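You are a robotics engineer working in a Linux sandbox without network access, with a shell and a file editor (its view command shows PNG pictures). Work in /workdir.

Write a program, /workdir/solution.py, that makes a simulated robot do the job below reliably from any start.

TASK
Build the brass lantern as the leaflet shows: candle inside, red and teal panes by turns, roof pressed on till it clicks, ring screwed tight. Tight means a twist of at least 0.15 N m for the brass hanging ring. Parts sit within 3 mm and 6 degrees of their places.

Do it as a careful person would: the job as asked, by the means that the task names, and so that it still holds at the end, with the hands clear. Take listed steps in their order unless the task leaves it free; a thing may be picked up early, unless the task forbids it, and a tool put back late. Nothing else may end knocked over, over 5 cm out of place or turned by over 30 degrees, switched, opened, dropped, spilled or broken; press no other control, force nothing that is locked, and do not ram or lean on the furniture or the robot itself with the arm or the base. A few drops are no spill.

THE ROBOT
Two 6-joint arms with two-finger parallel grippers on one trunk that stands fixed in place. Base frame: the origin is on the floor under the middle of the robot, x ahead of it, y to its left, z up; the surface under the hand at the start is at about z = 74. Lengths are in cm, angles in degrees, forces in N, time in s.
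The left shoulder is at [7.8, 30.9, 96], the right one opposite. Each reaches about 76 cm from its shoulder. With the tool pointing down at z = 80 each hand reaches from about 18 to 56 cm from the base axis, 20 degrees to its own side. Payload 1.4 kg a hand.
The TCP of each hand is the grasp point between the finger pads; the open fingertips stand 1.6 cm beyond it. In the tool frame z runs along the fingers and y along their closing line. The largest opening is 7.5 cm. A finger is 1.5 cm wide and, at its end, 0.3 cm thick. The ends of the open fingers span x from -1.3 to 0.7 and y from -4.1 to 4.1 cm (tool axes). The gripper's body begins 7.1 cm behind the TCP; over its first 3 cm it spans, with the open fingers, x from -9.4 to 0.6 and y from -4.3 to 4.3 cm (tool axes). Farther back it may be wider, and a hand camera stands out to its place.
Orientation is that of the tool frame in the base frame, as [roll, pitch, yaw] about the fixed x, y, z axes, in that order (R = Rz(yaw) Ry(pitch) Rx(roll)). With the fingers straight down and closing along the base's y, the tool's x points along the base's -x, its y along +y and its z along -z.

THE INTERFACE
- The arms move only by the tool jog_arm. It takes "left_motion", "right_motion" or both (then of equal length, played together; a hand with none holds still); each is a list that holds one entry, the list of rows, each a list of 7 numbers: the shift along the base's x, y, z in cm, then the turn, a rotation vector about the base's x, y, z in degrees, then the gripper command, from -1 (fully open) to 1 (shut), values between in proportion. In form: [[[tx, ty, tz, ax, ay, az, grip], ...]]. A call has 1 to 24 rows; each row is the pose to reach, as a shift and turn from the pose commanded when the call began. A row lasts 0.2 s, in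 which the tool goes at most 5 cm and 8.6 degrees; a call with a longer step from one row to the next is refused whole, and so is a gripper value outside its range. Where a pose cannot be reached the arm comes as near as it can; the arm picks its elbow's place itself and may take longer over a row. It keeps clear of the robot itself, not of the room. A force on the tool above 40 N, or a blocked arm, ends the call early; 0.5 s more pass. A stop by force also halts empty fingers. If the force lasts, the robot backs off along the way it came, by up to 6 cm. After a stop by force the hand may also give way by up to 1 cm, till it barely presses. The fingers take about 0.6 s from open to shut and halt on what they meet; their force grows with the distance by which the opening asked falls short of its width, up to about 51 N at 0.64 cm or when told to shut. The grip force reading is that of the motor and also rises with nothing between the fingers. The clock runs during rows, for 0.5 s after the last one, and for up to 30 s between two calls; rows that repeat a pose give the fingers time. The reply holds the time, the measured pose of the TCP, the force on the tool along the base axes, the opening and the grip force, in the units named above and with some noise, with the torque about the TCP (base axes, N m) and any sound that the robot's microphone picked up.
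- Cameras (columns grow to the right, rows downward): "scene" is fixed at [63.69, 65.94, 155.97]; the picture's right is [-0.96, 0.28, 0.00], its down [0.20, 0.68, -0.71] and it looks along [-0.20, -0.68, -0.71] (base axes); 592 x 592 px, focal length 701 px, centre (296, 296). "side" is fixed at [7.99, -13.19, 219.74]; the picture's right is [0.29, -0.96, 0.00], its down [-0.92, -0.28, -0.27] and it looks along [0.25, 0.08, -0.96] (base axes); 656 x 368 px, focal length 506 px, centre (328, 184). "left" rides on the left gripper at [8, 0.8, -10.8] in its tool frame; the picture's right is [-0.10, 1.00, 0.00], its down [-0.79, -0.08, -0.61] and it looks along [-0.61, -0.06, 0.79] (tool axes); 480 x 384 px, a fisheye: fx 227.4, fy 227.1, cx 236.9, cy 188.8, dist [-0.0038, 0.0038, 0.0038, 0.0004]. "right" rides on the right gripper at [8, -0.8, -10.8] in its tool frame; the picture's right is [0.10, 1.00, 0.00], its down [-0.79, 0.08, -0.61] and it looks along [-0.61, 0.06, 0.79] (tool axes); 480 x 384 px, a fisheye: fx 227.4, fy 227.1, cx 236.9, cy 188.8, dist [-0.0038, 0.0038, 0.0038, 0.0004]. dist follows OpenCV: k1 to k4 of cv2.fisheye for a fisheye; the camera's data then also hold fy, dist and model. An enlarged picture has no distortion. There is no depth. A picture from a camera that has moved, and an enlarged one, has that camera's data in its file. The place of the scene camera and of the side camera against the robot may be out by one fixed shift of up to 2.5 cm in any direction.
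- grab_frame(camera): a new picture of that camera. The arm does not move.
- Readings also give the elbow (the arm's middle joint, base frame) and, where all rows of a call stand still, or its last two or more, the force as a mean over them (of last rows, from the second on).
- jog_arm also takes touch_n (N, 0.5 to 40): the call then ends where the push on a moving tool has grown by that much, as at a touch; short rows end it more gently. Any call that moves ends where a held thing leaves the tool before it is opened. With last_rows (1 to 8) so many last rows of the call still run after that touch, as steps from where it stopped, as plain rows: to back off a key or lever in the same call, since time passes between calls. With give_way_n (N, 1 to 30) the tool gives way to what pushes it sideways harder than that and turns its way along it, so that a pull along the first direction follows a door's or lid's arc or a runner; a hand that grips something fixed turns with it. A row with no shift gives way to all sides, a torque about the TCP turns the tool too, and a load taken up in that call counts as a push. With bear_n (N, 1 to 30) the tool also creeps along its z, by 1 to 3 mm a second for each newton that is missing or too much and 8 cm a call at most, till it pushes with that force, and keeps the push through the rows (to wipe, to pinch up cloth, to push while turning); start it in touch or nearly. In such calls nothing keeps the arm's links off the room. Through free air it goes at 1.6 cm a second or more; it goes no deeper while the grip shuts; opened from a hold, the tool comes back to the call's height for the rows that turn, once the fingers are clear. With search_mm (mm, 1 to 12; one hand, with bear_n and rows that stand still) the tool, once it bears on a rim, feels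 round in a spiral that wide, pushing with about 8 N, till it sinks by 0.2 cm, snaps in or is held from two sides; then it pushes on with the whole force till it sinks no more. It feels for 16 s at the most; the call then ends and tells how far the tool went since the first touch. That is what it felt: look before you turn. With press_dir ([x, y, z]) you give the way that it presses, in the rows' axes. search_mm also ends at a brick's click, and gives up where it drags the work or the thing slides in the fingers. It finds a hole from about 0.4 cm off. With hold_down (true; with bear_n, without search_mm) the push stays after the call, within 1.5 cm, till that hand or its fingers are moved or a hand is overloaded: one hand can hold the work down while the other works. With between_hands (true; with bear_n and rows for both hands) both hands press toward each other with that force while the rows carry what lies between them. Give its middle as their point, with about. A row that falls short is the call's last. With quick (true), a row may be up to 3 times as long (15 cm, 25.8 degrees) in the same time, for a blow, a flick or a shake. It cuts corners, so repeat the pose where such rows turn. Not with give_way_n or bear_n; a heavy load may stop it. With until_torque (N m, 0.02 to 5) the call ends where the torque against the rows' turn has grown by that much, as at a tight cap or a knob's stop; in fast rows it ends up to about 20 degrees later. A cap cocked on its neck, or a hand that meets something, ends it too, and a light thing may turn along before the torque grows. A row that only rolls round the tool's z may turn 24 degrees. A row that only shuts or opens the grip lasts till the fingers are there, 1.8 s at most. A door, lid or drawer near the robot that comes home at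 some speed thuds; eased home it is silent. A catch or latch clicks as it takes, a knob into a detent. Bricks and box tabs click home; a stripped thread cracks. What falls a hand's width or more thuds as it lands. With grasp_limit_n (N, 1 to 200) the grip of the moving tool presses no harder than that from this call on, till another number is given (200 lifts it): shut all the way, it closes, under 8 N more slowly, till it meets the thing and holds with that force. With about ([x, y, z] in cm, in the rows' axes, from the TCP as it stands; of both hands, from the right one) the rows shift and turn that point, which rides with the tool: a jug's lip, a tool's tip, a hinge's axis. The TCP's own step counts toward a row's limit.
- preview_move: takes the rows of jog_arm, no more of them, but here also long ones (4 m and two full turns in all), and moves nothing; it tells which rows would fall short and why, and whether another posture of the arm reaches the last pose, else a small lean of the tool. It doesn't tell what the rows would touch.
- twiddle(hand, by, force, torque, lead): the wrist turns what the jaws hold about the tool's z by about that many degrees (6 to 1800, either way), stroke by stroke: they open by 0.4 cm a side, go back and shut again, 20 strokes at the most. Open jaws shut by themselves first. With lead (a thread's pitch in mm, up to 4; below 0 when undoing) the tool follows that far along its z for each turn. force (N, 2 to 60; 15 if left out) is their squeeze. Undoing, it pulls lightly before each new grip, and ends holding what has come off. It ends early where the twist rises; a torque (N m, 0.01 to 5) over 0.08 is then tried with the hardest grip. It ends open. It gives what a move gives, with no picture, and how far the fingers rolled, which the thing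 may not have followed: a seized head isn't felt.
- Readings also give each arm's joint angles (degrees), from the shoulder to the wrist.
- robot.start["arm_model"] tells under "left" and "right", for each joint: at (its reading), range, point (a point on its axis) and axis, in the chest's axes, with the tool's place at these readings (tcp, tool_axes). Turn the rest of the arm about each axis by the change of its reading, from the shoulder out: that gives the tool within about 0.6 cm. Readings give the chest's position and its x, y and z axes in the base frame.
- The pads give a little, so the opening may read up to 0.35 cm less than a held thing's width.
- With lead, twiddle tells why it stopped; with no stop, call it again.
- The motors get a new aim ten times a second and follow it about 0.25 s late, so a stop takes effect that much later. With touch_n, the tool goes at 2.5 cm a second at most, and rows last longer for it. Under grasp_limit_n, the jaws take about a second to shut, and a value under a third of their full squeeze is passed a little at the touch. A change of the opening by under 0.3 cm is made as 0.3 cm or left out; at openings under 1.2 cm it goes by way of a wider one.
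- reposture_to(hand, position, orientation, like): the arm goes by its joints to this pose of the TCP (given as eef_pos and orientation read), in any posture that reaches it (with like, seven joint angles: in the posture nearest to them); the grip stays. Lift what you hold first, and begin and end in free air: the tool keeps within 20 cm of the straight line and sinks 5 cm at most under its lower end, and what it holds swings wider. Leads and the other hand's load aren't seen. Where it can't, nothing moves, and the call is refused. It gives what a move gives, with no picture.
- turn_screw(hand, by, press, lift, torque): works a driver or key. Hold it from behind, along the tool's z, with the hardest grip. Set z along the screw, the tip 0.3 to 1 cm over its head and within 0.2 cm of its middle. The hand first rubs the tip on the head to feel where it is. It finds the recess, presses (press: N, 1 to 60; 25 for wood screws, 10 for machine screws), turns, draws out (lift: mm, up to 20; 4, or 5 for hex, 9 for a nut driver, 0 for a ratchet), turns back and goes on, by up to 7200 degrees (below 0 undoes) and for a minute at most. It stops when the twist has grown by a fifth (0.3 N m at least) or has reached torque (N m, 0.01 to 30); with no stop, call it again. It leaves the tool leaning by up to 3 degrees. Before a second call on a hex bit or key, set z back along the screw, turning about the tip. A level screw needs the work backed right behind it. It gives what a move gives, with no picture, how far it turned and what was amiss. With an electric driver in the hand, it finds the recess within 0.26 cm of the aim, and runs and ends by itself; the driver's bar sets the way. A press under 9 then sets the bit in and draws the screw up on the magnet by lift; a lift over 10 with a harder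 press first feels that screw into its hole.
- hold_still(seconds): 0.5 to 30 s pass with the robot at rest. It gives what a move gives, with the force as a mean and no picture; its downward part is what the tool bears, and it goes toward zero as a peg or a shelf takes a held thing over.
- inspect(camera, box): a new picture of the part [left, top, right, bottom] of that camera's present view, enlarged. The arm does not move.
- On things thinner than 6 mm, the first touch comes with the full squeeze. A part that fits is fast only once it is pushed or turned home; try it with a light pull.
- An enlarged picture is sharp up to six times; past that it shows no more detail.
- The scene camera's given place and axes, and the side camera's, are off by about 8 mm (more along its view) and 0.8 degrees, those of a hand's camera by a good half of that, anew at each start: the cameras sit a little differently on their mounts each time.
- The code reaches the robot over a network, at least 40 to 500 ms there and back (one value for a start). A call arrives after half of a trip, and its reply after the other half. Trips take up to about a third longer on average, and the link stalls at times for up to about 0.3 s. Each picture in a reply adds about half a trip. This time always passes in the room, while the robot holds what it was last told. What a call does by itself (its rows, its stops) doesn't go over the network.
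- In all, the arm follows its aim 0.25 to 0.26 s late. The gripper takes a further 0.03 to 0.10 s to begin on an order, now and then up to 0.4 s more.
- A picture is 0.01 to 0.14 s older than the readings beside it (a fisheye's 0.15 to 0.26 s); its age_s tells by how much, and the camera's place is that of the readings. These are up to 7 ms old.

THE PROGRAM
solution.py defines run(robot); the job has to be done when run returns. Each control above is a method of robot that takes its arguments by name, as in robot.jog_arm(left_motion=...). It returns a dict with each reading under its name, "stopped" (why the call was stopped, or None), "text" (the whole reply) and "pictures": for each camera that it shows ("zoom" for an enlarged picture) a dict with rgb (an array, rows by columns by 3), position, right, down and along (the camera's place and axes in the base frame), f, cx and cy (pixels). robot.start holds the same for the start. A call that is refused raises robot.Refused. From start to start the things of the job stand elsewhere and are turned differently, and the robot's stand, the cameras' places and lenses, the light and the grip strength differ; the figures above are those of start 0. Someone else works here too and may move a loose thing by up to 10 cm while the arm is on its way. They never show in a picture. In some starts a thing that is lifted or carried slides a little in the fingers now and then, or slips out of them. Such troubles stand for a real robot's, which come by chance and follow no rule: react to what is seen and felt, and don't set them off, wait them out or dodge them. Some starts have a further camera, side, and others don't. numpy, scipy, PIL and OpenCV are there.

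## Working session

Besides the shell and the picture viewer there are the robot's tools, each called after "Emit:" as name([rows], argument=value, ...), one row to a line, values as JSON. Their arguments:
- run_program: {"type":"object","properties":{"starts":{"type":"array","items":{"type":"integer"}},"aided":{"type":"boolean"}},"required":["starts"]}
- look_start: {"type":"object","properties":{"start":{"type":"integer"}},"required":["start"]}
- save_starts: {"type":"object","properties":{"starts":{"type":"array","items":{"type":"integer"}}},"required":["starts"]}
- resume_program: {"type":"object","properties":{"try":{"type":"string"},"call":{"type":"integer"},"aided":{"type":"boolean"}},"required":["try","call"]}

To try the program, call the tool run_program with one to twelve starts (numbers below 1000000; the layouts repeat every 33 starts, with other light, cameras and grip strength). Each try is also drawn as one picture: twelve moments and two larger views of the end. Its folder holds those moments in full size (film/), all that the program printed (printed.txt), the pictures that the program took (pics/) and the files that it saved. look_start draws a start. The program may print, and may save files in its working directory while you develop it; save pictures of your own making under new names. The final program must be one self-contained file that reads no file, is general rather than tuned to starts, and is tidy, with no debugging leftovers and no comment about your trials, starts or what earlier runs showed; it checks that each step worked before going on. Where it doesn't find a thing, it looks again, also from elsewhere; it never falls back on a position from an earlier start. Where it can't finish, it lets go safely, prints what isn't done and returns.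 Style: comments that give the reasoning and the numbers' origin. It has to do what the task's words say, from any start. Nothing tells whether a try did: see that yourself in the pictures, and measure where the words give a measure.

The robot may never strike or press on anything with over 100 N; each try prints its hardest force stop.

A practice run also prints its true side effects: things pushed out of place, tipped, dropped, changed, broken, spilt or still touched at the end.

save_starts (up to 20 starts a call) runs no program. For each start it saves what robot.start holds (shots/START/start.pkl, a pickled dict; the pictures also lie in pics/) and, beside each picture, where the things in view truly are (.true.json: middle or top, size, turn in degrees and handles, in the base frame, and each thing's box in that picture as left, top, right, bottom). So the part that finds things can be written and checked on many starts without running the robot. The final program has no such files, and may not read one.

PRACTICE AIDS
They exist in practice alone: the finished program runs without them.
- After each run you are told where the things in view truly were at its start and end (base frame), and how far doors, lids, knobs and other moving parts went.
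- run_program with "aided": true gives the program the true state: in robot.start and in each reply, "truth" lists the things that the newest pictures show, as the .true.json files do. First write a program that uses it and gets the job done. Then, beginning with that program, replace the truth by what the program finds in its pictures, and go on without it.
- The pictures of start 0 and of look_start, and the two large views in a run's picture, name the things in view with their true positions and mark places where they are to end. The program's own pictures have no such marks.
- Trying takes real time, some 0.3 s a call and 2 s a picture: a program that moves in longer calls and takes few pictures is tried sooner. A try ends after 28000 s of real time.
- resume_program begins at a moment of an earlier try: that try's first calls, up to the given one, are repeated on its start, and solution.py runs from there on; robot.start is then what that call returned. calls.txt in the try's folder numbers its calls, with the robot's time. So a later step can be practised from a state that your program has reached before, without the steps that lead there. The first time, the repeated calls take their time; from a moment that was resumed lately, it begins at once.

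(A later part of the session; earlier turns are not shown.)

```bash
cd /workdir && cat src/3_vision.py src/4_world.py
```

```text
# ------------------------------------------------------------------------------------------------------ vision

def camera_pose(picture):
    axes = np.c_[picture["right"], picture["down"], picture["along"]]
    return pose(picture["position"], Rotation.from_matrix(axes).as_matrix())


def paints(rgb):
    """How much each white-balanced pixel looks like each paint (0 to 1), by its hue, saturation and brightness."""
    hsv = cv2.cvtColor(np.ascontiguousarray(rgb, np.float32), cv2.COLOR_RGB2HSV)
    h, s, v = (hsv[..., 0] + 90) % 360 - 90, hsv[..., 1], hsv[..., 2]
    lit = ramp(v, 8, 20)
    return np.stack([ramp(s, 0.35, 0.55) * ramp(h, 15, 26) * ramp(h, 75, 62) * lit,
                     ramp(s, 0.25, 0.42) * ramp(h, 18, 10) * ramp(h, -45, -28) * lit,
                     ramp(s, 0.12, 0.3) * ramp(h, 80, 120) * ramp(h, 225, 200) * lit,
                     ramp(s, 0.05, 0.11) * ramp(s, 0.42, 0.3) * ramp(h, 10, 22) * ramp(h, 75, 60) * ramp(v, 45, 65),
                     ramp(s, 0.22, 0.35) * ramp(h, 14, 21) * ramp(h, 48, 40) * lit,
                     ramp(s, 0.45, 0.3) * ramp(v, 85, 60)], -1)


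def sample(image, where):
    where = where.astype(np.float32)
    return cv2.remap(image, where[..., 0], where[..., 1], cv2.INTER_LINEAR, borderMode=cv2.BORDER_REPLICATE)


def hidden(points, triangles):
    """Which points (camera coordinates) lie more than 0.6 mm behind one of the triangles."""
    corners = triangles.transpose(0, 2, 1)
    solve = inv(corners[np.abs(np.linalg.det(corners)) > 1e-7]).astype(np.float32)
    limit = (1 + 0.06 / norm(points, axis=1)).astype(np.float32)
    behind = np.zeros(len(points), bool)
    for i in range(0, len(solve), 128):
        a, b, c = (solve[i:i + 128, j] @ points.T.astype(np.float32) for j in range(3))
        behind |= ((np.minimum(np.minimum(a, b), c) >= 0) & (a + b + c > limit)).any(0)
    return behind


class View:
    """A picture, and the fitting of shapes to it. Poses are in the camera's frame."""

    def __init__(self, camera, picture, white):
        self.camera, self.rgb, self.read_pose = camera, picture["rgb"], camera_pose(picture)
        self.focal = np.array([picture["f"], picture.get("fy", picture["f"])])
        self.centre = np.array([picture["cx"], picture["cy"]]) - 0.5
        self.lens = [*picture["dist"][::-1], 1] if picture.get("model") == "fisheye" else None
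        self.size = np.array(self.rgb.shape[1::-1])
        image = self.rgb.astype(np.float32) / np.float32(white)
        self.soft = cv2.GaussianBlur(image, (0, 0), 0.9)
        self.level = cv2.GaussianBlur(image.mean(2), (0, 0), 6) + 25
        self.gradients = [cv2.Scharr(self.soft, -1, 1, 0) / 32, cv2.Scharr(self.soft, -1, 0, 1) / 32]
        self.paints = paints(self.soft)
        self.blockers = np.zeros((0, 3, 3))

    def pixels(self, points):
        if self.lens is None:
            return points[..., :2] / np.maximum(points[..., 2:], 1e-3) * self.focal + self.centre
        t = np.arctan2(norm(points[..., :2], axis=-1, keepdims=True), points[..., 2:])
        return unit(points[..., :2]) * t * np.polyval(self.lens, t * t) * self.focal + self.centre

    def rays(self, pixels):
        """For pictures without distortion."""
        x = (pixels - self.centre) / self.focal
        return unit(np.concatenate([x, np.ones_like(x[..., :1])], -1))

    def shows(self, pixels, margin=3):
        return ((pixels > margin) & (pixels < self.size - 1 - margin)).all(-1)

    def paint_at(self, pixels, paint):
        at = np.clip(np.rint(pixels), 0, self.size - 1).astype(int)
        return self.paints[at[..., 1], at[..., 0], paint]

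    def outline(self, shape, T, step, creases=False):
        """Points every step pixels along the edges that should show; outer ones have the background beside them."""
        facing = np.einsum("ejk,ek->ej", shape.normals, unit(inv(T)[:3, 3] - shape.ends.mean(1)))
        rim = facing[:, 0] * facing[:, 1] < 0
        sharp = (facing.min(1) > 0) & ((shape.normals[:, 0] * shape.normals[:, 1]).sum(1) < 0.85)
        edge = np.flatnonzero(rim | (sharp & creases))
        ends = unit(apply(T, shape.ends[edge]))
        lengths = norm(ends[:, 0] - ends[:, 1], axis=1) * self.focal[0] / step
        marks = np.r_[0, np.cumsum(lengths)]
        at = np.arange(0.5, marks[-1])
        i = np.searchsorted(marks, at) - 1
        t, edge = ((at - marks[i]) / lengths[i])[:, None], edge[i]
        points = shape.ends[edge, 0] * (1 - t) + shape.ends[edge, 1] * t
        seen, own = apply(T, points), apply(T, shape.triangles)
        pixels = self.pixels(seen)
        keep = self.shows(pixels) & (seen[:, 2] > 1)
        keep[keep] = ~hidden(seen[keep], np.concatenate([own, self.blockers]))
        points, pixels, edge = points[keep], pixels[keep], edge[keep]

        def direction(v):
            return self.pixels(apply(T, points + 0.01 * unit(v))) - pixels

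        normals = unit(direction(shape.ends[edge, 1] - shape.ends[edge, 0]))[:, ::-1] * [1, -1]
        outward = direction((shape.normals[edge] * np.abs(facing[edge, ::-1, None])).sum(1))
        normals[(outward * normals).sum(1) < 0] *= -1
        outer = rim[edge]
        outer[outer] = ~hidden(self.rays(pixels[outer] + 2.5 * normals[outer]) * 1000, own)
        return SimpleNamespace(points=points, pixels=pixels, normals=normals, outer=outer, paint=shape.paint[edge])

    def edges_near(self, line, reach):
        """Along each point's normal: where the picture has edges, and how much each looks like the one sought."""
        def strength(g):
            grey = g.mean(-1, keepdims=True)
            return np.sqrt(grey[..., 0] ** 2 + ((g - grey) ** 2).sum(-1))

        t = np.arange(-reach - 1, reach + 2)
        n = line.normals[:, None]
        along = n[..., ::-1] * [1, -1]
        at = line.pixels[:, None] + n * t[:, None]
        gx, gy = (sum(sample(g, at + k * along) for k in (-2, 0, 2)) / 3 for g in self.gradients)
        across = strength(gx * n[..., :1] + gy * n[..., 1:])
        aslant = strength(gx * along[..., :1] + gy * along[..., 1:])[:, 1:-1]
        a, b, c, at = across[:, :-2], across[:, 1:-1], across[:, 2:], at[:, 1:-1]
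        peak = (b > a) & (b >= c) & self.shows(at, 1)
        where = t[1:-1] + np.where(peak, 0.5 * (a - c) / np.minimum(a - 2 * b + c, -1e-6), 0)
        contrast = (b / sample(self.level, at) / 0.012) ** 3  # grain stays under 1.2 % a pixel
        weight = peak * contrast / (1 + contrast) * ramp(aslant / (b + 1e-6), 0.7, 0.3)
        # Glossy rims mirror the table, so the paint is looked for at two depths.
        near, deep, beyond = (self.paint_at(at + k * n, line.paint[:, None]) for k in (-3, -7, 3))
        border = (0.06 + 0.94 * np.maximum(near, 0.6 * deep)) * (1 - 0.8 * beyond)
        return where, weight * np.where(line.outer[:, None], border, 0.25)

    def refine(self, shape, T, spread, blurs, prior=None):
        """Pulls the shape onto the edges, with ever less blur (pixels). spread says how far off prior may be.

        Gives the pose, its information matrix and the share of the outer outline that found an edge.
        """
        prior = T if prior is None else prior
        stiffness = np.diag(1 / np.square(spread))
        for blur in blurs:
            line = self.outline(shape, T, 7 if blur > 1 else 5, creases=blur <= 2)
            if line.outer.sum() < 12:
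                return SimpleNamespace(T=T, info=np.zeros((6, 6)), quality=0.0)
            where, weight = self.edges_near(line, int(3 * blur + 2))
            for _ in range(5):
                now, *moved = (((self.pixels(apply(T, line.points + d)) - line.pixels) * line.normals).sum(1)
                               for d in np.r_[np.zeros((1, 3)), np.eye(3) * 1e-3])
                slope = (np.array(moved) - now).T * 1e3
                J = np.c_[slope, np.radians(np.cross(line.points, slope))]
                gap = where - now[:, None]
                pull = weight * np.exp(-0.5 * (gap / blur) ** 2)
                total = pull.sum(1) + 1e-9
                trust = total / (total + 0.08)
                W = trust / (2 * blur) ** 2  # neighbouring points err together, hence twice the blur
                info = J.T @ (J * W[:, None])
                push = J.T @ (W * (pull * gap).sum(1) / total) + stiffness @ offset(T, prior)
                T = nudge(T, np.linalg.solve(info + stiffness, push))
        return SimpleNamespace(T=T, info=info, quality=trust[line.outer].mean())

    def slide(self, shape, T, reach):
        """Shifts the outline by up to reach pixels to where it best encloses its paint. Gives score and pose."""
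        line = self.outline(shape, T, 7)
        if line.outer.sum() < 8:
            return 0.0, T
        pixels, normals, paint = (a[line.outer] for a in (line.pixels, line.normals, line.paint))
        steps = 4 * np.arange(-(reach // 4), reach // 4 + 1)
        shifts = np.stack(np.meshgrid(steps, steps), -1).reshape(-1, 1, 2)
        score = (self.paint_at(pixels - 4 * normals + shifts, paint)
                 - 0.8 * self.paint_at(pixels + 4 * normals + shifts, paint)).mean(1)
        middle = pixels.mean(0)
        turn = np.cross(self.rays(middle), self.rays(middle + shifts[score.argmax(), 0]))
        return score.max(), pose(R=rot(np.degrees(turn))) @ T

    def search(self, shape, guesses, spread, reach):
        """The best fit from several rough poses that may be reach (cm) off."""
        reach = int(min(90, reach * self.focal[0] / norm(guesses[0][:3, 3])))
        slid = sorted((self.slide(shape, T, reach) for T in guesses), key=lambda s: -s[0])
        return max((self.refine(shape, T, spread, (9, 6, 4, 2, 1, 0.7)) for _, T in slid[:3]), key=lambda f: f.quality)


def zoom_box(picture, points):
    """The box to ask of a camera so that the enlargement shows points (camera coordinates), or None."""
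    size = np.array(picture["rgb"].shape[1::-1])
    focal, centre, fisheye = picture["f"], np.array([picture["cx"], picture["cy"]]), picture.get("model") == "fisheye"

    def to_pixels(x):
        r = norm(x, axis=-1, keepdims=True)
        return unit(x) * (np.arctan(r) if fisheye else r) * focal + centre

    def to_plane(pixels):
        r = norm(pixels - centre, axis=-1, keepdims=True) / focal
        return unit(pixels - centre) * (np.tan(np.minimum(r, 1.3)) if fisheye else r)

    points = points[points[:, 2] > 0.45 * norm(points, axis=1)]
    flat = points[:, :2] / points[:, 2:]
    flat = flat[((to_pixels(flat) > 0) & (to_pixels(flat) < size)).all(1)]
    if len(flat) < 8:
        return None
    low, high = flat.min(0), flat.max(0)
    side = max((high - low).max(), size.max() / focal / 12)
    middle, half = to_pixels((low + high) / 2), 20.0
    # An enlargement is the square round the box's corners on the undistorted plane.
    for _ in range(12):
        box = np.clip([middle - half, middle + half], 0, size)
        corners = to_plane(np.array(list(itertools.product(*box.T))))
        middle = np.clip(middle + to_pixels((low + high) / 2) - to_pixels((corners.min(0) + corners.max(0)) / 2), 0, size)
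        half *= np.sqrt(side / np.ptp(corners, axis=0).max())
    return np.rint(box).astype(int).ravel().tolist()


def table_tint(colours):
    """The commonest tint among colours, of which most are the grey table's: the camera's colour cast."""
    colours = colours[(colours.min(1) > 45) & (colours.max(1) < 245)].astype(float)
    if len(colours) < 30:
        return np.array([1.09, 1.0, 0.86])  # warm room light
    tints = np.log(colours[:, [0, 2]] / colours[:, 1:2])
    tint = np.array([0.1, -0.15])
    for width in (0.15, 0.1, 0.05, 0.03, 0.03):
        weight = np.exp(-0.5 * ((tints - tint) ** 2).sum(1) / width ** 2) + 1e-30
        tint = weight @ tints / weight.sum()
    return np.exp([tint[0], 0, tint[1]])


def arc(radius, z, span, count=12):
    a = np.radians(np.linspace(-span, span, count))
    return np.c_[radius * np.cos(a), radius * np.sin(a), np.full(count, z)]


def lattice(xs, ys, zs):
    return np.array(list(itertools.product(xs, ys, zs)), float)


# Rough looks for wide pictures: a thing's paint, points on it and points just beside it (x toward the camera).
ROUGH = {
    "frame": (BRASS, np.r_[arc(6.2, FLOOR, 165), arc(3, FLOOR, 150, 6)], arc(10.2, 0, 100)),
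    "roof": (BRASS, np.r_[arc(6.2, 1.2, 165), arc(2.5, 5, 150, 6)], arc(9.6, 0.5, 130)),
    "candle": (WAX, lattice([1.3], [-1.4, 0, 1.4], [1.2, 3, 4.5, 6.2]),
               np.r_[lattice([0], [-3.2, 3.2], [1, 3, 5, 6.5]), arc(3.4, 0, 40, 3), [[-3.2, 0, 7.5]]]),
    "bead": (RED, arc(1.1, 1.5, 160, 9), np.r_[arc(2.7, 0.6, 90, 6), arc(-2.6, 2.2, 60, 4)]),
    "ring": (BRASS, np.r_[arc(0.6, 0.9, 150, 6), [[0, 0, 4.7], [0, 0, 1.7]]],
             np.r_[arc(2.4, 0.3, 90, 6), lattice([0], [-2.7, 2.7], [3.2, 4.7]), [[-1.5, 0, 6]]]),
    "rack": (WOOD, np.r_[arc(3.5, 0.8, 160, 9), arc(6.5, 0.8, 165)], arc(15, 0, 170, 18)),
}


def likely_places(view, C, name):
    """The spots on the table that look most like the thing in a wide picture taken from C, as (score, xy)."""
    paint, on, beside = ROUGH[name]
    large = name in ("frame", "roof", "rack")
    step = 1.2 if large else 0.6
    spots = lattice(np.arange(16, 84, step), np.arange(-70, 62, step), [TABLE])  # all that the arms can reach
    toward = unit((C[:3, 3] - spots) * [1, 1, 0])
    axes = np.stack([toward, np.cross([0, 0, 1], toward), np.broadcast_to([0, 0, 1.0], toward.shape)], 1)

    def share(points, unseen):
        pixels = view.pixels(apply(inv(C), spots[:, None] + points @ axes))
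        likeness = view.paint_at(pixels, paint)
        if name == "rack":
            likeness = 0.8 * likeness + view.paint_at(pixels, RED) + view.paint_at(pixels, TEAL)
        return np.where(view.shows(pixels), likeness, unseen).mean(1)

    score = share(on, 0) - share(beside, 0.5)
    places = []
    while len(places) < 3 and score.max() > 0.25:
        near = norm(spots - spots[score.argmax()], axis=1) < (10 if large else 4)
        places.append((score.max(), spots[near & (score > score.max() - 0.05)].mean(0)[:2]))
        score[near] = 0
    return places


# ------------------------------------------------------------------------------------------------- calibration

# How far things may be off, one standard deviation each. A hand: its six joints' zeros, its camera's mount
# (shift, turn) and its shoulder's place. A fixed camera: shift and turn. After the robot's description.
HAND_DOUBT = [1.2, 0.8, 0.8, 4, 2, 2] + [0.45, 0.45, 0.7, 0.4, 0.4, 0.4] + [1.6, 0.6, 0.6]
FIXED_DOUBT = [1.5, 1.5, 2, 0.8, 0.8, 0.8]
SCATTER = np.diag(np.square([0.05] * 3 + [0.1] * 3))  # what play in the joints leaves of a calibrated camera's pose


def droop(q):
    """How far the links bend under their own weight beyond what the motors read (measured with the hand cameras)."""
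    upper, fore, hand = np.sin(np.radians(np.cumsum(q[1:4]) - [0, FOREARM_CRANK, 0]))
    return np.array([0, 0.32 * upper + 0.19 * fore + 0.07 * hand, 0.19 * fore + 0.07 * hand, 0.46 * hand,
                     0.16 * np.cos(np.radians(q[4])), 0])


def covariance(fit, is_round=False):
    """Of a fitted pose, as a nudge; a round thing's facets say nothing about its turn."""
    return inv(fit.info + 1e-3 * np.eye(6)) + np.diag([0, 0, 0, 0, 0, 1e6 * is_round])


class Survey:
    """Least squares over all sightings for the errors of arms and cameras and the places of things on the table."""

    def __init__(self, mounts):
        self.mounts = mounts  # nominal camera poses: in the tool's frame for the hands, else in the base frame
        self.doubt = {camera: np.array(HAND_DOUBT if camera in SIDE else FIXED_DOUBT) for camera in mounts}
        self.prior = {camera: 0 * doubt for camera, doubt in self.doubt.items()}
        self.value = dict(self.prior)
        self.current, self.sightings = {}, []

    def tool(self, hand, q, errors=None):
        """Where the tool truly is when the joints read q."""
        errors = self.value[hand] if errors is None else errors
        return pose(errors[12:]) @ forward(hand, q + errors[:6] + droop(q))

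    def joints(self, hand, T):
        """The readings that truly put the tool at T, and the room left: cm of stretch, or a cm per 5 degrees."""
        errors = self.value[hand]
        true, stretch = inverse(hand, pose(-errors[12:]) @ T)
        q = true - errors[:6]
        q = q - droop(q - droop(q))
        return q, min(stretch, np.minimum(q - JOINT_MIN, JOINT_MAX - q).min() / 5)

    def mount(self, hand, errors=None):
        return nudge(self.mounts[hand], (self.value[hand] if errors is None else errors)[6:12])

    def camera(self, camera, q, errors=None):
        if camera in SIDE:
            return self.tool(camera, q, errors) @ self.mount(camera, errors)
        return nudge(self.mounts[camera], self.value[camera] if errors is None else errors)

    def joints_in(self, view):
        return inverse(view.camera, view.read_pose @ inv(self.mounts[view.camera]))[0] if view.camera in SIDE else None

    def camera_of(self, view):
        return self.camera(view.camera, self.joints_in(view))

    def place(self, name):
        return standing(*self.value[self.current[name]])

    def put(self, name, T):
        """The thing may have moved: its earlier sightings now only serve the calibration."""
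        key = self.current[name] = (name, len(self.value))
        self.prior[key] = self.value[key] = np.array([T[0, 3], T[1, 3], yaw_of(T)])
        self.doubt[key] = np.array([5.0, 5, 20])

    def add(self, view, name, fit):
        """Takes in a sighting of a thing, or with no name of the camera's own fingers."""
        lever = carried(fit.T)
        spread = covariance(fit, PERIOD.get(name) == 0) + lever @ SCATTER @ lever.T
        self.sightings.append(SimpleNamespace(camera=view.camera, q=self.joints_in(view), key=self.current.get(name),
                                              T=fit.T, scale=inv(np.linalg.cholesky(spread)), J=None))
        for _ in range(3):
            self.improve()

    def miss(self, s, values):
        errors = values[:len(self.doubt[s.camera])]
        if s.key is None:
            return s.scale @ offset(s.T, inv(self.mount(s.camera, errors)))
        return s.scale @ offset(s.T, inv(self.camera(s.camera, s.q, errors)) @ standing(*values[-3:]))

    def improve(self):
        """One Gauss-Newton step. Once the errors are roughly known, sightings that disagree count for less."""
        stops = np.cumsum([len(v) for v in self.value.values()])
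        index = {key: np.arange(stop - len(v), stop) for (key, v), stop in zip(self.value.items(), stops)}
        x, prior, doubt = (np.concatenate([d[key] for key in index]) for d in (self.value, self.prior, self.doubt))
        A, b = np.diag(doubt ** -2.0), (prior - x) / doubt ** 2
        for s in self.sightings:
            i = np.r_[index[s.camera], index.get(s.key, [])].astype(int)
            miss = self.miss(s, x[i])
            settled = self.count(s.camera) > 6
            if s.J is None or not settled:
                s.J = np.array([self.miss(s, x[i] + d) - miss for d in 1e-3 * np.eye(len(i))]).T * 1e3
            weight = min(1.0, 5 / (norm(miss) + 1e-9)) if settled else 1.0
            A[np.ix_(i, i)] += weight * s.J.T @ s.J
            b[i] -= weight * s.J.T @ miss
        x = x + np.linalg.solve(A, b)
        self.value = {key: x[i] for key, i in index.items()}

    def count(self, camera):
        return sum(s.camera == camera and s.key is not None for s in self.sightings)
```

```bash
cd /workdir && cat src/5_arm.py src/6_bench.py
```

```text
# ------------------------------------------------------------------------------------------------------ motion

class Stopped(Trouble):
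    """The robot ended a move early: it met something, or what it held left the fingers."""


def read_pose(reply, hand):
    return pose(reply[hand + "_eef_pos"],
                Rotation.from_euler("xyz", reply[hand + "_orientation"], degrees=True).as_matrix())


class Arm:
    """One arm. Public poses are true ones; the survey converts them to what the motors must read."""

    def __init__(self, robot, hand, survey):
        self.robot, self.hand, self.survey = robot, hand, survey
        self.command = read_pose(robot.start, hand)
        self.grip = -1.0
        self.load = None  # what the fingers hold: its name, and its pose in the tool's frame
        self.heard = ""
        self.note(robot.start)

    def note(self, reply):
        self.q = inverse(self.hand, read_pose(reply, self.hand))[0]
        self.opening = reply[self.hand + "_opening"]
        self.force = np.array(reply[self.hand + "_force"])
        self.torque = np.array(reply[self.hand + "_ft_torque"])
        self.heard += reply["text"]

    def tool(self):
        return self.survey.tool(self.hand, self.q)

    def joints(self, T):
        return self.survey.joints(self.hand, T)[0]

    def room(self, *poses):
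        return min(self.survey.joints(self.hand, T)[1] for T in poses)

    def lag(self):
        """How far each joint trails its command: friction, load and whatever the tool presses on."""
        return inverse(self.hand, self.command)[0] - self.q

    def heading_to(self, T):
        return bearing(T[:3, 3] - shoulder(self.hand))

    def play(self, path, **options):
        """Commands a list of joint angles, a row each; steps over the 5 cm and 8.6 degrees of a row are split."""
        poses, last = [], self.command
        for q in path:
            step = offset(last, forward(self.hand, np.clip(q, JOINT_MIN, JOINT_MAX)))
            parts = int(max(norm(step[:3]) / 4.8, norm(step[3:]) / 8.0)) + 1
            poses += [nudge(last, step * k / parts) for k in range(1, parts + 1)]
            last = poses[-1]
        while poses:
            rows = []
            for T in poses[:24]:
                turn = rotvec(T[:3, :3] @ self.command[:3, :3].T)
                if rows and norm(turn - rows[-1][3:6]) > 8.5:
                    break
                rows.append([*map(float, T[:3, 3] - self.command[:3, 3]), *map(float, turn), self.grip])
            reply = self.robot.jog_arm(**{self.hand + "_motion": [rows]}, **options)
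            self.note(reply)
            if reply["stopped"]:
                self.command = read_pose(reply, self.hand)
                raise Stopped(reply["stopped"])
            self.command, poses = poses[len(rows) - 1], poses[len(rows):]

    def sweep(self, waypoints, speed):
        """Through joint-space waypoints with an eased start and end, at up to speed (cm a row)."""
        points = np.array([self.q + self.lag(), *waypoints])
        steps = [offset(forward(self.hand, a), forward(self.hand, b)) for a, b in zip(points, points[1:])]
        marks = np.cumsum([0] + [max(norm(d[:3]), norm(d[3:]) / 1.9, 0.01) for d in steps])
        eased = (1 - np.cos(np.linspace(0, np.pi, int(marks[-1] / speed * np.pi / 2) + 3)[1:])) / 2
        self.play([[np.interp(t * marks[-1], marks, joint) for joint in points.T] for t in [*eased, 1, 1]])

    def follow(self, poses, lead=0.0, **options):
        """Through poses, a row each, with the joints commanded ahead by lead."""
        self.play([self.joints(T) + lead for T in poses], **options)

    def glide(self, T, speed=1.0, lead=0.0, rest=1):
        """In a straight line to T at speed (cm a row), while the present lag fades into lead."""
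        start, lag = self.tool(), self.lag()
        step = offset(start, T)
        count = int(max(norm(step[:3]), norm(step[3:]) / 4) / speed) + 1
        shares = [k / count for k in range(1, count + 1)] + [1] * rest
        self.play([self.joints(nudge(start, step * s)) + (1 - s) * lag + s * lead for s in shares])

    def settle(self, T, within=0.12, point=(0, 0, 0), tries=5):
        """Adds what the soft joints fall short by until point (tool frame) is where pose T would have it."""
        for _ in range(tries):
            if norm(apply(T, point) - apply(self.tool(), point)) < within and norm(offset(T, self.tool())[3:]) < 0.8:
                return
            lead = self.lag() - 0.2 * (self.joints(T) - self.q)
            self.follow([T, T], np.clip(lead, -6, 6))

    def open_to(self, width):
        self.grip = float(np.clip(1 - 2 * width / 7.5, -1, 1))
        self.play([self.q + self.lag()])

    def shut(self, force):
        self.grip = 1.0
        self.play([self.q + self.lag()] * 3, grasp_limit_n=force)

    def pause(self, seconds=0.5):
        self.note(self.robot.hold_still(seconds=seconds))

    def balls(self, T, with_load=True):
        """Spheres (x, y, z, radius) that enclose fingers, palm, camera, wrist and load with the tool at T."""
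        y = self.opening / 2
        balls = [(8, 0, -10.8, 2.4), (3.5, 0, -12, 1.3), (-4.4, 0, -12, 3.6), (-4.4, 0, -19, 5.5)]
        for s in (-1, 1):
            balls += [(0, s * (y + 0.1), 0.8, 0.8), (-1.1, s * (y + 0.3), -1.5, 1.5), (-1, s * (y + 1.2), -4.5, 1.7),
                      (-4.5, s * (y + 1.2), -4.8, 1.7), (-1.2, s * 4, -7.8, 2), (-7.6, s * 4, -7.8, 2)]
        if self.load and with_load:
            corners = apply(self.load.T, SHAPES[self.load.name].corners())
            hull = corners[ConvexHull(corners).vertices]
            balls += [(*p, 0.3) for p in hull[::len(hull) // 40 + 1]]
        balls = np.array(balls, float)
        return np.c_[apply(T, balls[:, :3]), balls[:, 3]]


# ------------------------------------------------------------------------------------- looking and getting about

GOOD_FIT = 0.55  # a right fit finds 0.7 to 0.9 of its outline, a wrong one up to 0.4


class Bench:
    """The two arms, the cameras and what is known about the things on the table."""

    def __init__(self, robot):
        self.robot = robot
        self.pictures = robot.start["pictures"]
        self.survey = Survey({camera: (inv(read_pose(robot.start, camera)) if camera in SIDE else np.eye(4))
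                              @ camera_pose(picture) for camera, picture in self.pictures.items()})
        self.arms = {hand: Arm(robot, hand, self.survey) for hand in SIDE}
        self.white = {camera: table_tint(np.zeros((0, 3))) for camera in self.pictures}
        # What stands in or on a thing, as (name, pose in that thing's frame).
        self.contents = {"frame": [], "rack": [(name, pose([x, y, 0.8])) for name, x in (("red pane", -5), ("teal pane", 5))
                                               for y in (-8, 0, 8)]}

    def other(self, arm):
        return self.arms["left" if arm.hand == "right" else "right"]

    def place(self, name):
        return self.survey.place(name)

    def shape(self, name):
        return sum((SHAPES[part].at(T) for part, T in self.contents.get(name, [])), SHAPES[name])

    # ---- getting about

    def obstacles(self, without=()):
        """Upright cylinders (x, y, radius, top) round all known things."""
        cylinders = [(0, 0, 1000, TABLE)]
        for name in set(self.survey.current) - set(without):
            for part, T in [(name, np.eye(4))] + self.contents.get(name, []):
                for x, y, radius, top in BULK[part]:
                    p = apply(self.place(name) @ T, [x, y, top])
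                    cylinders.append((p[0], p[1], radius, p[2]))
        return np.array(cylinders)

    def clearance(self, arm, poses, without=(), with_load=True):
        """The least gap between the hand at any of poses and the things, the table or the other hand."""
        own = arm.balls(np.eye(4), with_load)
        points = np.concatenate([apply(T, own[:, :3]) for T in poses])[:, None]
        radii = np.tile(own[:, 3], len(poses))[:, None]
        things = self.obstacles(without)
        aside, above = norm(points[..., :2] - things[:, :2], axis=2) - things[:, 2], points[..., 2] - things[:, 3]
        gaps = np.where((aside > 0) & (above > 0), np.hypot(aside, above), np.maximum(aside, above)) - radii
        hand = self.other(arm).balls(self.other(arm).tool())
        return min(gaps.min(), (norm(points - hand[:, :3], axis=2) - radii - hand[:, 3]).min() - 2)

    def travel(self, arm, T):
        """Through free air to T, by way of raised and drawn-back poses where the direct way comes too close."""
        def detours(A):
            back = rot([0, 0, arm.heading_to(A)])[:, 0]
            poses = [pose([0, 0, z] - r * back) @ A for r in (0, 7, 15) for z in (0, 5, 11, 18, 26) if r or z]
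            return [[]] + [[arm.joints(V)] for V in poses if arm.room(V) > 0.6]

        def length(way):
            return np.abs(np.diff([arm.q, *way], axis=0)[:, :4]).max(1).sum()

        if arm.room(T) < 0:
            raise Trouble("a place is out of the %s arm's reach" % arm.hand)
        wanted = min(3.0, self.clearance(arm, [arm.tool(), T]) - 0.15)
        ways = sorted((a + b + [arm.joints(T)] for a, b in itertools.product(detours(arm.tool()), detours(T))), key=length)
        best = (-np.inf, None)
        for way in ways:
            gap = self.clearance(arm, [self.survey.tool(arm.hand, q) for a, b in zip([arm.q, *way], way)
                                       for q in np.linspace(a, b, int(np.abs(b - a).max() / 3) + 2)])
            if gap > best[0]:
                best = (gap, way)
            if gap >= wanted:
                break
        if best[0] < min(0.5, wanted - 0.5):
            raise Trouble("the %s arm has no clear way" % arm.hand)
        arm.sweep(best[1], 3.0 if arm.load else 4.0)

    def park(self, arm, turn=0):
        """Drawn back and high, where the hand's camera overlooks its side of the table."""
        heading = SIDE[arm.hand] * turn
        self.travel(arm, tool_at(shoulder(arm.hand) + rot([0, 0, heading]) @ [24, 0, 9], heading, 22))

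    # ---- looking

    def wide(self, camera):
        """A whole picture; the table in it sets the camera's white balance."""
        picture = self.robot.grab_frame(camera=camera)["pictures"][camera]
        view = View(camera, picture, self.white[camera])
        table = lattice(np.arange(36, 66), np.arange(-45, 45), [TABLE])
        pixels = view.pixels(apply(inv(self.survey.camera_of(view)), table))
        x, y = pixels[view.shows(pixels)].astype(int).T
        self.white[camera] = table_tint(cv2.blur(view.rgb, (3, 3))[y, x])
        return View(camera, picture, self.white[camera])

    def zoom(self, camera, points, margin):
        """An enlarged picture of points (base frame) and margin (cm) round them, or None if they are out of view."""
        C = self.survey.camera(camera, self.arms[camera].q if camera in SIDE else None)
        seen = apply(inv(C), points)[:, None] + margin * lattice([-1, 1], [-1, 1], [0])
        box = zoom_box(self.pictures[camera], seen.reshape(-1, 3))
        if box is None:
            return None
        return View(camera, self.robot.inspect(camera=camera, box=box)["pictures"]["zoom"], self.white[camera])

    def mask(self, view, subject):
        """Tells the view what may hide the subject: hands, what they hold and the larger things."""
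        shapes = [self.shape(name).at(self.place(name)) for name in self.survey.current
                  if name not in (subject, "bead", "ring")]
        for arm in self.arms.values():
            T = self.survey.tool(arm.hand, self.survey.joints_in(view)) if arm.hand == view.camera else arm.tool()
            shapes.append((fingers_shape(arm.opening - 0.1) + PALM).at(T))
            if arm.load and arm.load.name != subject:
                shapes.append(SHAPES[arm.load.name].at(T @ arm.load.T))
        view.blockers = apply(inv(self.survey.camera_of(view)), np.concatenate([s.triangles for s in shapes]))

    def sight(self, camera, name, guess, lost=False):
        """Looks for a thing at about guess and, if it stands there, records it. Says whether it did."""
        shape = self.shape(name)
        rough = self.survey.count(camera) < (3 if camera in SIDE else 1)
        reach = (2.5 if lost else 1.0) + 1.0 * rough + 2.0 * (lost and name == "rack")
        view = self.zoom(camera, apply(guess, shape.corners()), reach)
        if view is None:
            return False
        self.mask(view, name)
        C = self.survey.camera_of(view)
        lean, sink = (4, 1.5) if rough else (0.5, 0.2)
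        spread = [1.5, 1.5, sink, lean, lean, 10 if PERIOD[name] else 0.1]
        fit = None if lost or rough else view.refine(shape, inv(C) @ guess, spread, (5, 3, 2, 1, 0.7))
        if fit is None or fit.quality < 0.7:
            turns = np.arange(0, PERIOD[name] or 1, 10) if lost else [0]
            second = view.search(shape, [inv(C) @ guess @ spin(a) for a in turns], spread, reach)
            fit = second if fit is None or second.quality > fit.quality else fit
        T = C @ fit.T
        if fit.quality < GOOD_FIT or lean_of(T) > 3 * lean + 1.5 or abs(T[2, 3] - TABLE) > 3 * sink + 0.4:
            return False
        if lost or (not rough and (np.abs(offset(guess, T)[[0, 1, 5]]) > [0.25, 0.25, 1.5]).any()):
            self.survey.put(name, T)
        self.survey.add(view, name, fit)
        return True

    def find(self, name, views=None):
        """Searches the whole table: with every camera, then again with the free hands turned to other sides."""
        self.survey.current.pop(name, None)
        for turn in (None, 0, 25, -25, 45):
            if turn is not None:
                views = None
                for arm in self.arms.values():
                    self.park(arm, turn)
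            views = views or [self.wide(camera) for camera in self.pictures]
            spots = [(score, view.camera, xy) for view in views
                     for score, xy in likely_places(view, self.survey.camera_of(view), name)]
            taken = self.obstacles()[1:]
            spots = [s for s in spots if (norm(taken[:, :2] - s[2], axis=1) > taken[:, 2] - 0.5).all()]
            # A spot on which several cameras agree is no picture in the leaflet and nothing on the floor.
            spots.sort(key=lambda s, every=tuple(spots): -s[0] - sum(o[0] for o in every if norm(o[2] - s[2]) < 4))
            for _, camera, xy in spots[:8]:
                if self.sight(camera, name, standing(*xy), lost=True):
                    return
        raise Trouble("the %s is nowhere to be seen standing on the table" % name)

    def vantage(self, arm, target, distance, turn=0, tilt=25):
        """A clear pose from which the hand's camera sees target just beyond the fingertips, near the one asked."""
        options = []
        for more_turn, more_tilt, farther in itertools.product((0, -15, 15, -35, 35), (0, -10, 10, 20), (0, 5, 10, 18)):
            T = tool_at([0, 0, 0], bearing(target - shoulder(arm.hand)) + turn + more_turn, tilt + more_tilt)
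            sight_line = rot([22, 0, 0])[:, 2] * (distance + farther)
            T[:3, 3] = target - apply(T @ self.survey.mount(arm.hand), sight_line)
            options.append((abs(more_turn) / 15 + abs(more_tilt) / 10 + farther / 5, T))
        for _, T in sorted(options, key=lambda option: option[0]):
            if arm.room(T) > 1.5 and self.clearance(arm, [T]) > 4:
                return T
        return None

    def visit(self, arm, name, distance=26, turn=0, tilt=25):
        """Goes to look at a thing from near by, and searches for it if it isn't there any more."""
        for _ in range(3):
            T = self.vantage(arm, apply(self.place(name), [0, 0, self.shape(name).corners()[:, 2].max() / 2]),
                             distance, turn, tilt)
            if T is not None:
                self.travel(arm, T)
            if self.sight(arm.hand, name, self.place(name)):
                return
            self.find(name)
            turn += 20
        raise Trouble("the %s can't be made out from near by" % name)

    def sight_fingers(self, arm):
        """Ties the hand's camera to its fingers."""
        shape = fingers_shape(arm.opening)
        view = self.zoom(arm.hand, apply(arm.tool(), lattice([0], [-4, 0, 4], [-3, 1.5])), 0.8)
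        fit = view.refine(shape, inv(self.survey.mount(arm.hand)), [0.5] * 3 + [0.4] * 3, (16, 12, 8, 5, 3, 2, 1, 1))
        if fit.quality > GOOD_FIT:
            self.survey.add(view, None, fit)

    def take_stock(self):
        """Finds the kit, and calibrates each arm by looking at the frame from five quite different postures."""
        for arm in self.arms.values():
            self.park(arm)
        views = [self.wide(camera) for camera in self.pictures]
        self.find("frame", views)
        for camera in self.pictures:
            self.sight(camera, "frame", self.place("frame"))
        for name in ("roof", "rack", "candle", "bead", "ring"):
            self.find(name, views)
        for arm in self.arms.values():
            arm.open_to(5.5)
            self.sight_fingers(arm)
            arm.open_to(7.5)
            for distance, turn, tilt in ((36, 0, 25), (30, -45, 12), (29, 0, 0), (30, 45, 12), (30, 20, 36)):
                self.visit(arm, "frame", distance, turn * SIDE[arm.hand], tilt)
            self.park(arm)
```

```bash
cd /workdir && cat dev/debug.py dev/e5.py; cat mont.py; ls runs; cat shots/0/pics/*scene*.true.json | head -120
```

```text
# ======== development harness ========
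import time as _time, pickle as _pickle, traceback as _tb, os as _os
np.set_printoptions(precision=2,suppress=True,linewidth=200)
_log=open('log.txt','w'); _os.makedirs('fit',exist_ok=True)
class _R:
    n=0; t=0; truth={}
    def __init__(s,r): s.r=r; s.start=r.start; s.Refused=r.Refused; s.rec=[]; _R.me=s; s.tr(r.start)
    def tr(s,o):
        if o.get('truth'): _R.last=o['truth']
        for t in o.get('truth') or []: _R.truth[t['name']]=t
    def __getattr__(s,k):
        def f(**kw):
            _R.n+=1
            o=getattr(s.r,k)(**kw); _R.t=o.get('time_s',_R.t); s.tr(o)
            s.rec.append((k,kw,{**o,'pictures':{c:{a:b for a,b in p.items() if a!='rgb'} for c,p in o['pictures'].items()}}))
            extra=[l for l in o['text'].split('\n') if k in('jog_arm','hold_still','twiddle') and not l.startswith(('left_','right_','time_s','chest','stops so far','left joints allow','right joints allow'))]
            if extra: dbg('!!',k,extra)
            return o
        return f
def dbg(*a): print('[%d %.0fs]'%(_R.n,_R.t),*[round(float(x),2) if isinstance(x,(float,np.floating)) else x for x in a],file=_log,flush=True)
_vi=View.__init__
def _vinit(s,*a): _vi(s,*a); s.n=_R.n; s.best={}
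View.__init__=_vinit
_rf=View.refine
def _refine(s,shape,T,*a,**k):
    f=_rf(s,shape,T,*a,**k); key=len(shape.ends)
    if key not in s.best or f.quality>=s.best[key][0]-.02:
        s.best[key]=(f.quality,s.outline(shape,f.T,5,True))
        im=cv2.resize(s.rgb,None,fx=1.5,fy=1.5,interpolation=cv2.INTER_CUBIC)
        for q,o in s.best.values():
            for u,out in zip(o.pixels,o.outer): cv2.circle(im,tuple(np.rint(((u+.5)*1.5-.5)*16).astype(int).tolist()),14,(0,255,0) if out else (0,200,255),-1,cv2.LINE_AA,4)
        if s.camera in SIDE: im=np.ascontiguousarray(im[::-1,::-1])
        cv2.putText(im,'%d %s '%(s.n,s.camera)+' '.join('%.2f'%q for q,o in s.best.values()),(5,28),0,1,(255,255,0),2)
        cv2.imwrite('fit/%04d.jpg'%s.n,im[...,::-1],[1,80])
    return f
View.refine=_refine
_TN={'frame':'brass lantern frame','roof':'brass lantern roof','candle':'short battery candle','bead':'red glass bead','ring':'brass hanging ring','rack':'pane rack'}
_add=Survey.add
def _sadd(s,view,name,fit):
    _add(s,view,name,fit); g=s.sightings[-1]
    m=norm(s.miss(g,np.r_[s.value[g.camera],s.value.get(g.key,[])]))
    t=_R.truth.get(_TN.get(name)); e=''
    if t: v=s.value[g.key]; e=np.r_[v[:2]-t['centre'][:2],wrap(v[2]-t['yaw']-90*(name=='rack'),PERIOD[name] or 1e-3)]
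    dbg('  seen',view.camera,name,'q',fit.quality,'miss',m,s.value.get(g.key,''),e)
Survey.add=_sadd
def _trace(cls,name):
    f=getattr(cls,name)
    def g(s,*a,**k):
        d=[getattr(x,'hand',x) for x in a if isinstance(x,(str,int,float,Arm))]
        if name!='sight': dbg('>',name,*d)
        try: r=f(s,*a,**k)
        except Trouble as e: dbg('TROUBLE in',name,e); raise
        if r is False: dbg('  FALSE',name,*d)
        return r
    setattr(cls,name,g)
for _n in ('sight','find'): _trace(Bench,_n)
for _n in globals().get('TRACE',()):
    if hasattr(Job,_n): _trace(Job,_n)
_run=run
def run(robot):
    r=_R(robot); t=_time.time(); c=_time.process_time()
    try: _run(r)
    except Exception: dbg(_tb.format_exc()); print(_tb.format_exc()[-400:])
    dbg('real',_time.time()-t,'cpu',_time.process_time()-c)
    _pickle.dump((robot.start,r.rec),open('rec.pkl','wb'))
def run(robot):
    b=Bench(robot); b.take_stock()
    for h in SIDE: dbg(h,b.survey.value[h])
    L,R=b.arms['left'],b.arms['right']
    b.visit(L,'rack',30); b.park(L)
    for n in ('candle','roof','bead','ring'): b.visit(R,n)
    b.visit(R,'frame')
    F=b.place('frame'); hd=R.heading_to(F)
    a=hd+wrap(yaw_of(F)-hd,60)
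    G=tool_at(F[:3,3]+rot([0,0,a+120])@[6.5,0,10.3],a+30,30) if a<hd else tool_at(F[:3,3]+rot([0,0,a-120])@[6.5,0,10.3],a-30,30)
    dbg('room',R.room(G,up(5)@G))
    R.open_to(4); b.travel(R,up(5)@G); b.sight('right','frame',F); R.glide(G); R.settle(G); R.shut(50); dbg('open',R.opening,R.lag(),R.force)
    F2=standing(46,0,yaw_of(F)+(-40 if a<hd else 40)); G2=F2@inv(F)@G
    R.glide(G2,.6); dbg('lag',R.lag(),R.force,R.torque,R.opening); R.settle(G2,tries=3); dbg('lag',R.lag(),R.force,R.torque,R.opening,offset(G2,R.tool()))
    R.glide(R.tool()); R.open_to(4); R.glide(up(6)@R.tool()); b.survey.put('frame',F2); dbg(F2[:3,3],yaw_of(F2)); b.visit(R,'frame')
import sys
from PIL import Image
def mont(files,out,nc,scale=1.0):
    ims=[Image.open(f).convert('RGB') for f in files]
    ims=[i.resize((int(i.width*scale),int(i.height*scale)),Image.LANCZOS) for i in ims]
    w=max(i.width for i in ims);h=max(i.height for i in ims)
    im=Image.new('RGB',(w*nc,h*((len(ims)+nc-1)//nc)))
    for k,i in enumerate(ims): im.paste(i,(w*(k%nc),h*(k//nc)))
    im.save(out)
if __name__=='__main__':
    mont(sys.argv[4:],sys.argv[1],int(sys.argv[2]),float(sys.argv[3]))
002_start16
003_start8
004_start10
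005_start10
005_start11
005_start8
005_start9
006_start10
007_start1
007_start18
{"time_s": 0.0, "things": [{"name": "brass lantern frame", "centre": [63.0, -15.7, 79.6], "size": [16.6, 14.4, 11.3], "yaw": 83.0, "tilt": 0, "foot_top_z": [74.0, 85.3], "box": [97, 229, 198, 349]}, {"name": "short battery candle", "centre": [36.1, -29.3, 78.3], "size": [4.4, 4.4, 8.6], "yaw": -64.0, "tilt": 0, "foot_top_z": [74.0, 82.6], "box": [274, 191, 299, 237]}, {"name": "red glass pane", "centre": [50.0, 25.4, 79.4], "size": [5.4, 0.3, 9.3], "yaw": -112.0, "tilt": 0, "foot_top_z": [74.8, 84.1], "box": [300, 449, 306, 529]}, {"name": "teal glass pane", "centre": [59.3, 21.7, 79.4], "size": [5.4, 0.3, 9.3], "yaw": -112.0, "tilt": 0, "foot_top_z": [74.8, 84.1], "box": [213, 444, 228, 523]}, {"name": "red glass pane", "centre": [47.1, 18.0, 79.4], "size": [5.4, 0.3, 9.3], "yaw": -112.0, "tilt": 0, "foot_top_z": [74.8, 84.1], "box": [305, 395, 311, 472]}, {"name": "teal glass pane", "centre": [56.4, 14.3, 79.4], "size": [5.4, 0.3, 9.3], "yaw": -112.0, "tilt": 0, "foot_top_z": [74.8, 84.1], "box": [224, 390, 237, 467]}, {"name": "red glass pane", "centre": [44.1, 10.5, 79.4], "size": [5.4, 0.3, 9.3], "yaw": -112.0, "tilt": 0, "foot_top_z": [74.8, 84.1], "box": [309, 348, 315, 421]}, {"name": "teal glass pane", "centre": [53.4, 6.8, 79.4], "size": [5.4, 0.3, 9.3], "yaw": -112.0, "tilt": 0, "foot_top_z": [74.8, 84.1], "box": [233, 344, 244, 417]}, {"name": "red glass bead", "centre": [33.9, -15.2, 75.2], "size": [3.4, 3.2, 2.4], "yaw": 62.0, "tilt": 0, "foot_top_z": [74.0, 76.4], "box": [313, 262, 333, 281]}, {"name": "brass lantern roof", "centre": [57.3, -41.8, 79.3], "size": [15.7, 13.6, 10.7], "yaw": -31.0, "tilt": 0, "foot_top_z": [74.0, 84.7], "box": [121, 162, 200, 236]}, {"name": "brass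 hanging ring", "centre": [41.8, -42.5, 76.6], "size": [3.9, 2.1, 5.1], "yaw": 103.0, "tilt": 0, "foot_top_z": [74.0, 79.1], "box": [233, 171, 245, 197]}, {"name": "fox lid", "centre": [38.0, 77.0, 75.8], "size": [7.8, 7.8, 3.7], "yaw": -84.0, "tilt": 0, "foot_top_z": [74.0, 77.7]}, {"name": "pane rack", "centre": [51.7, 16.1, 75.1], "size": [24.0, 15.0, 2.2], "yaw": -112.0, "tilt": 0, "foot_top_z": [74.0, 76.2], "box": [199, 374, 330, 544]}]}
```

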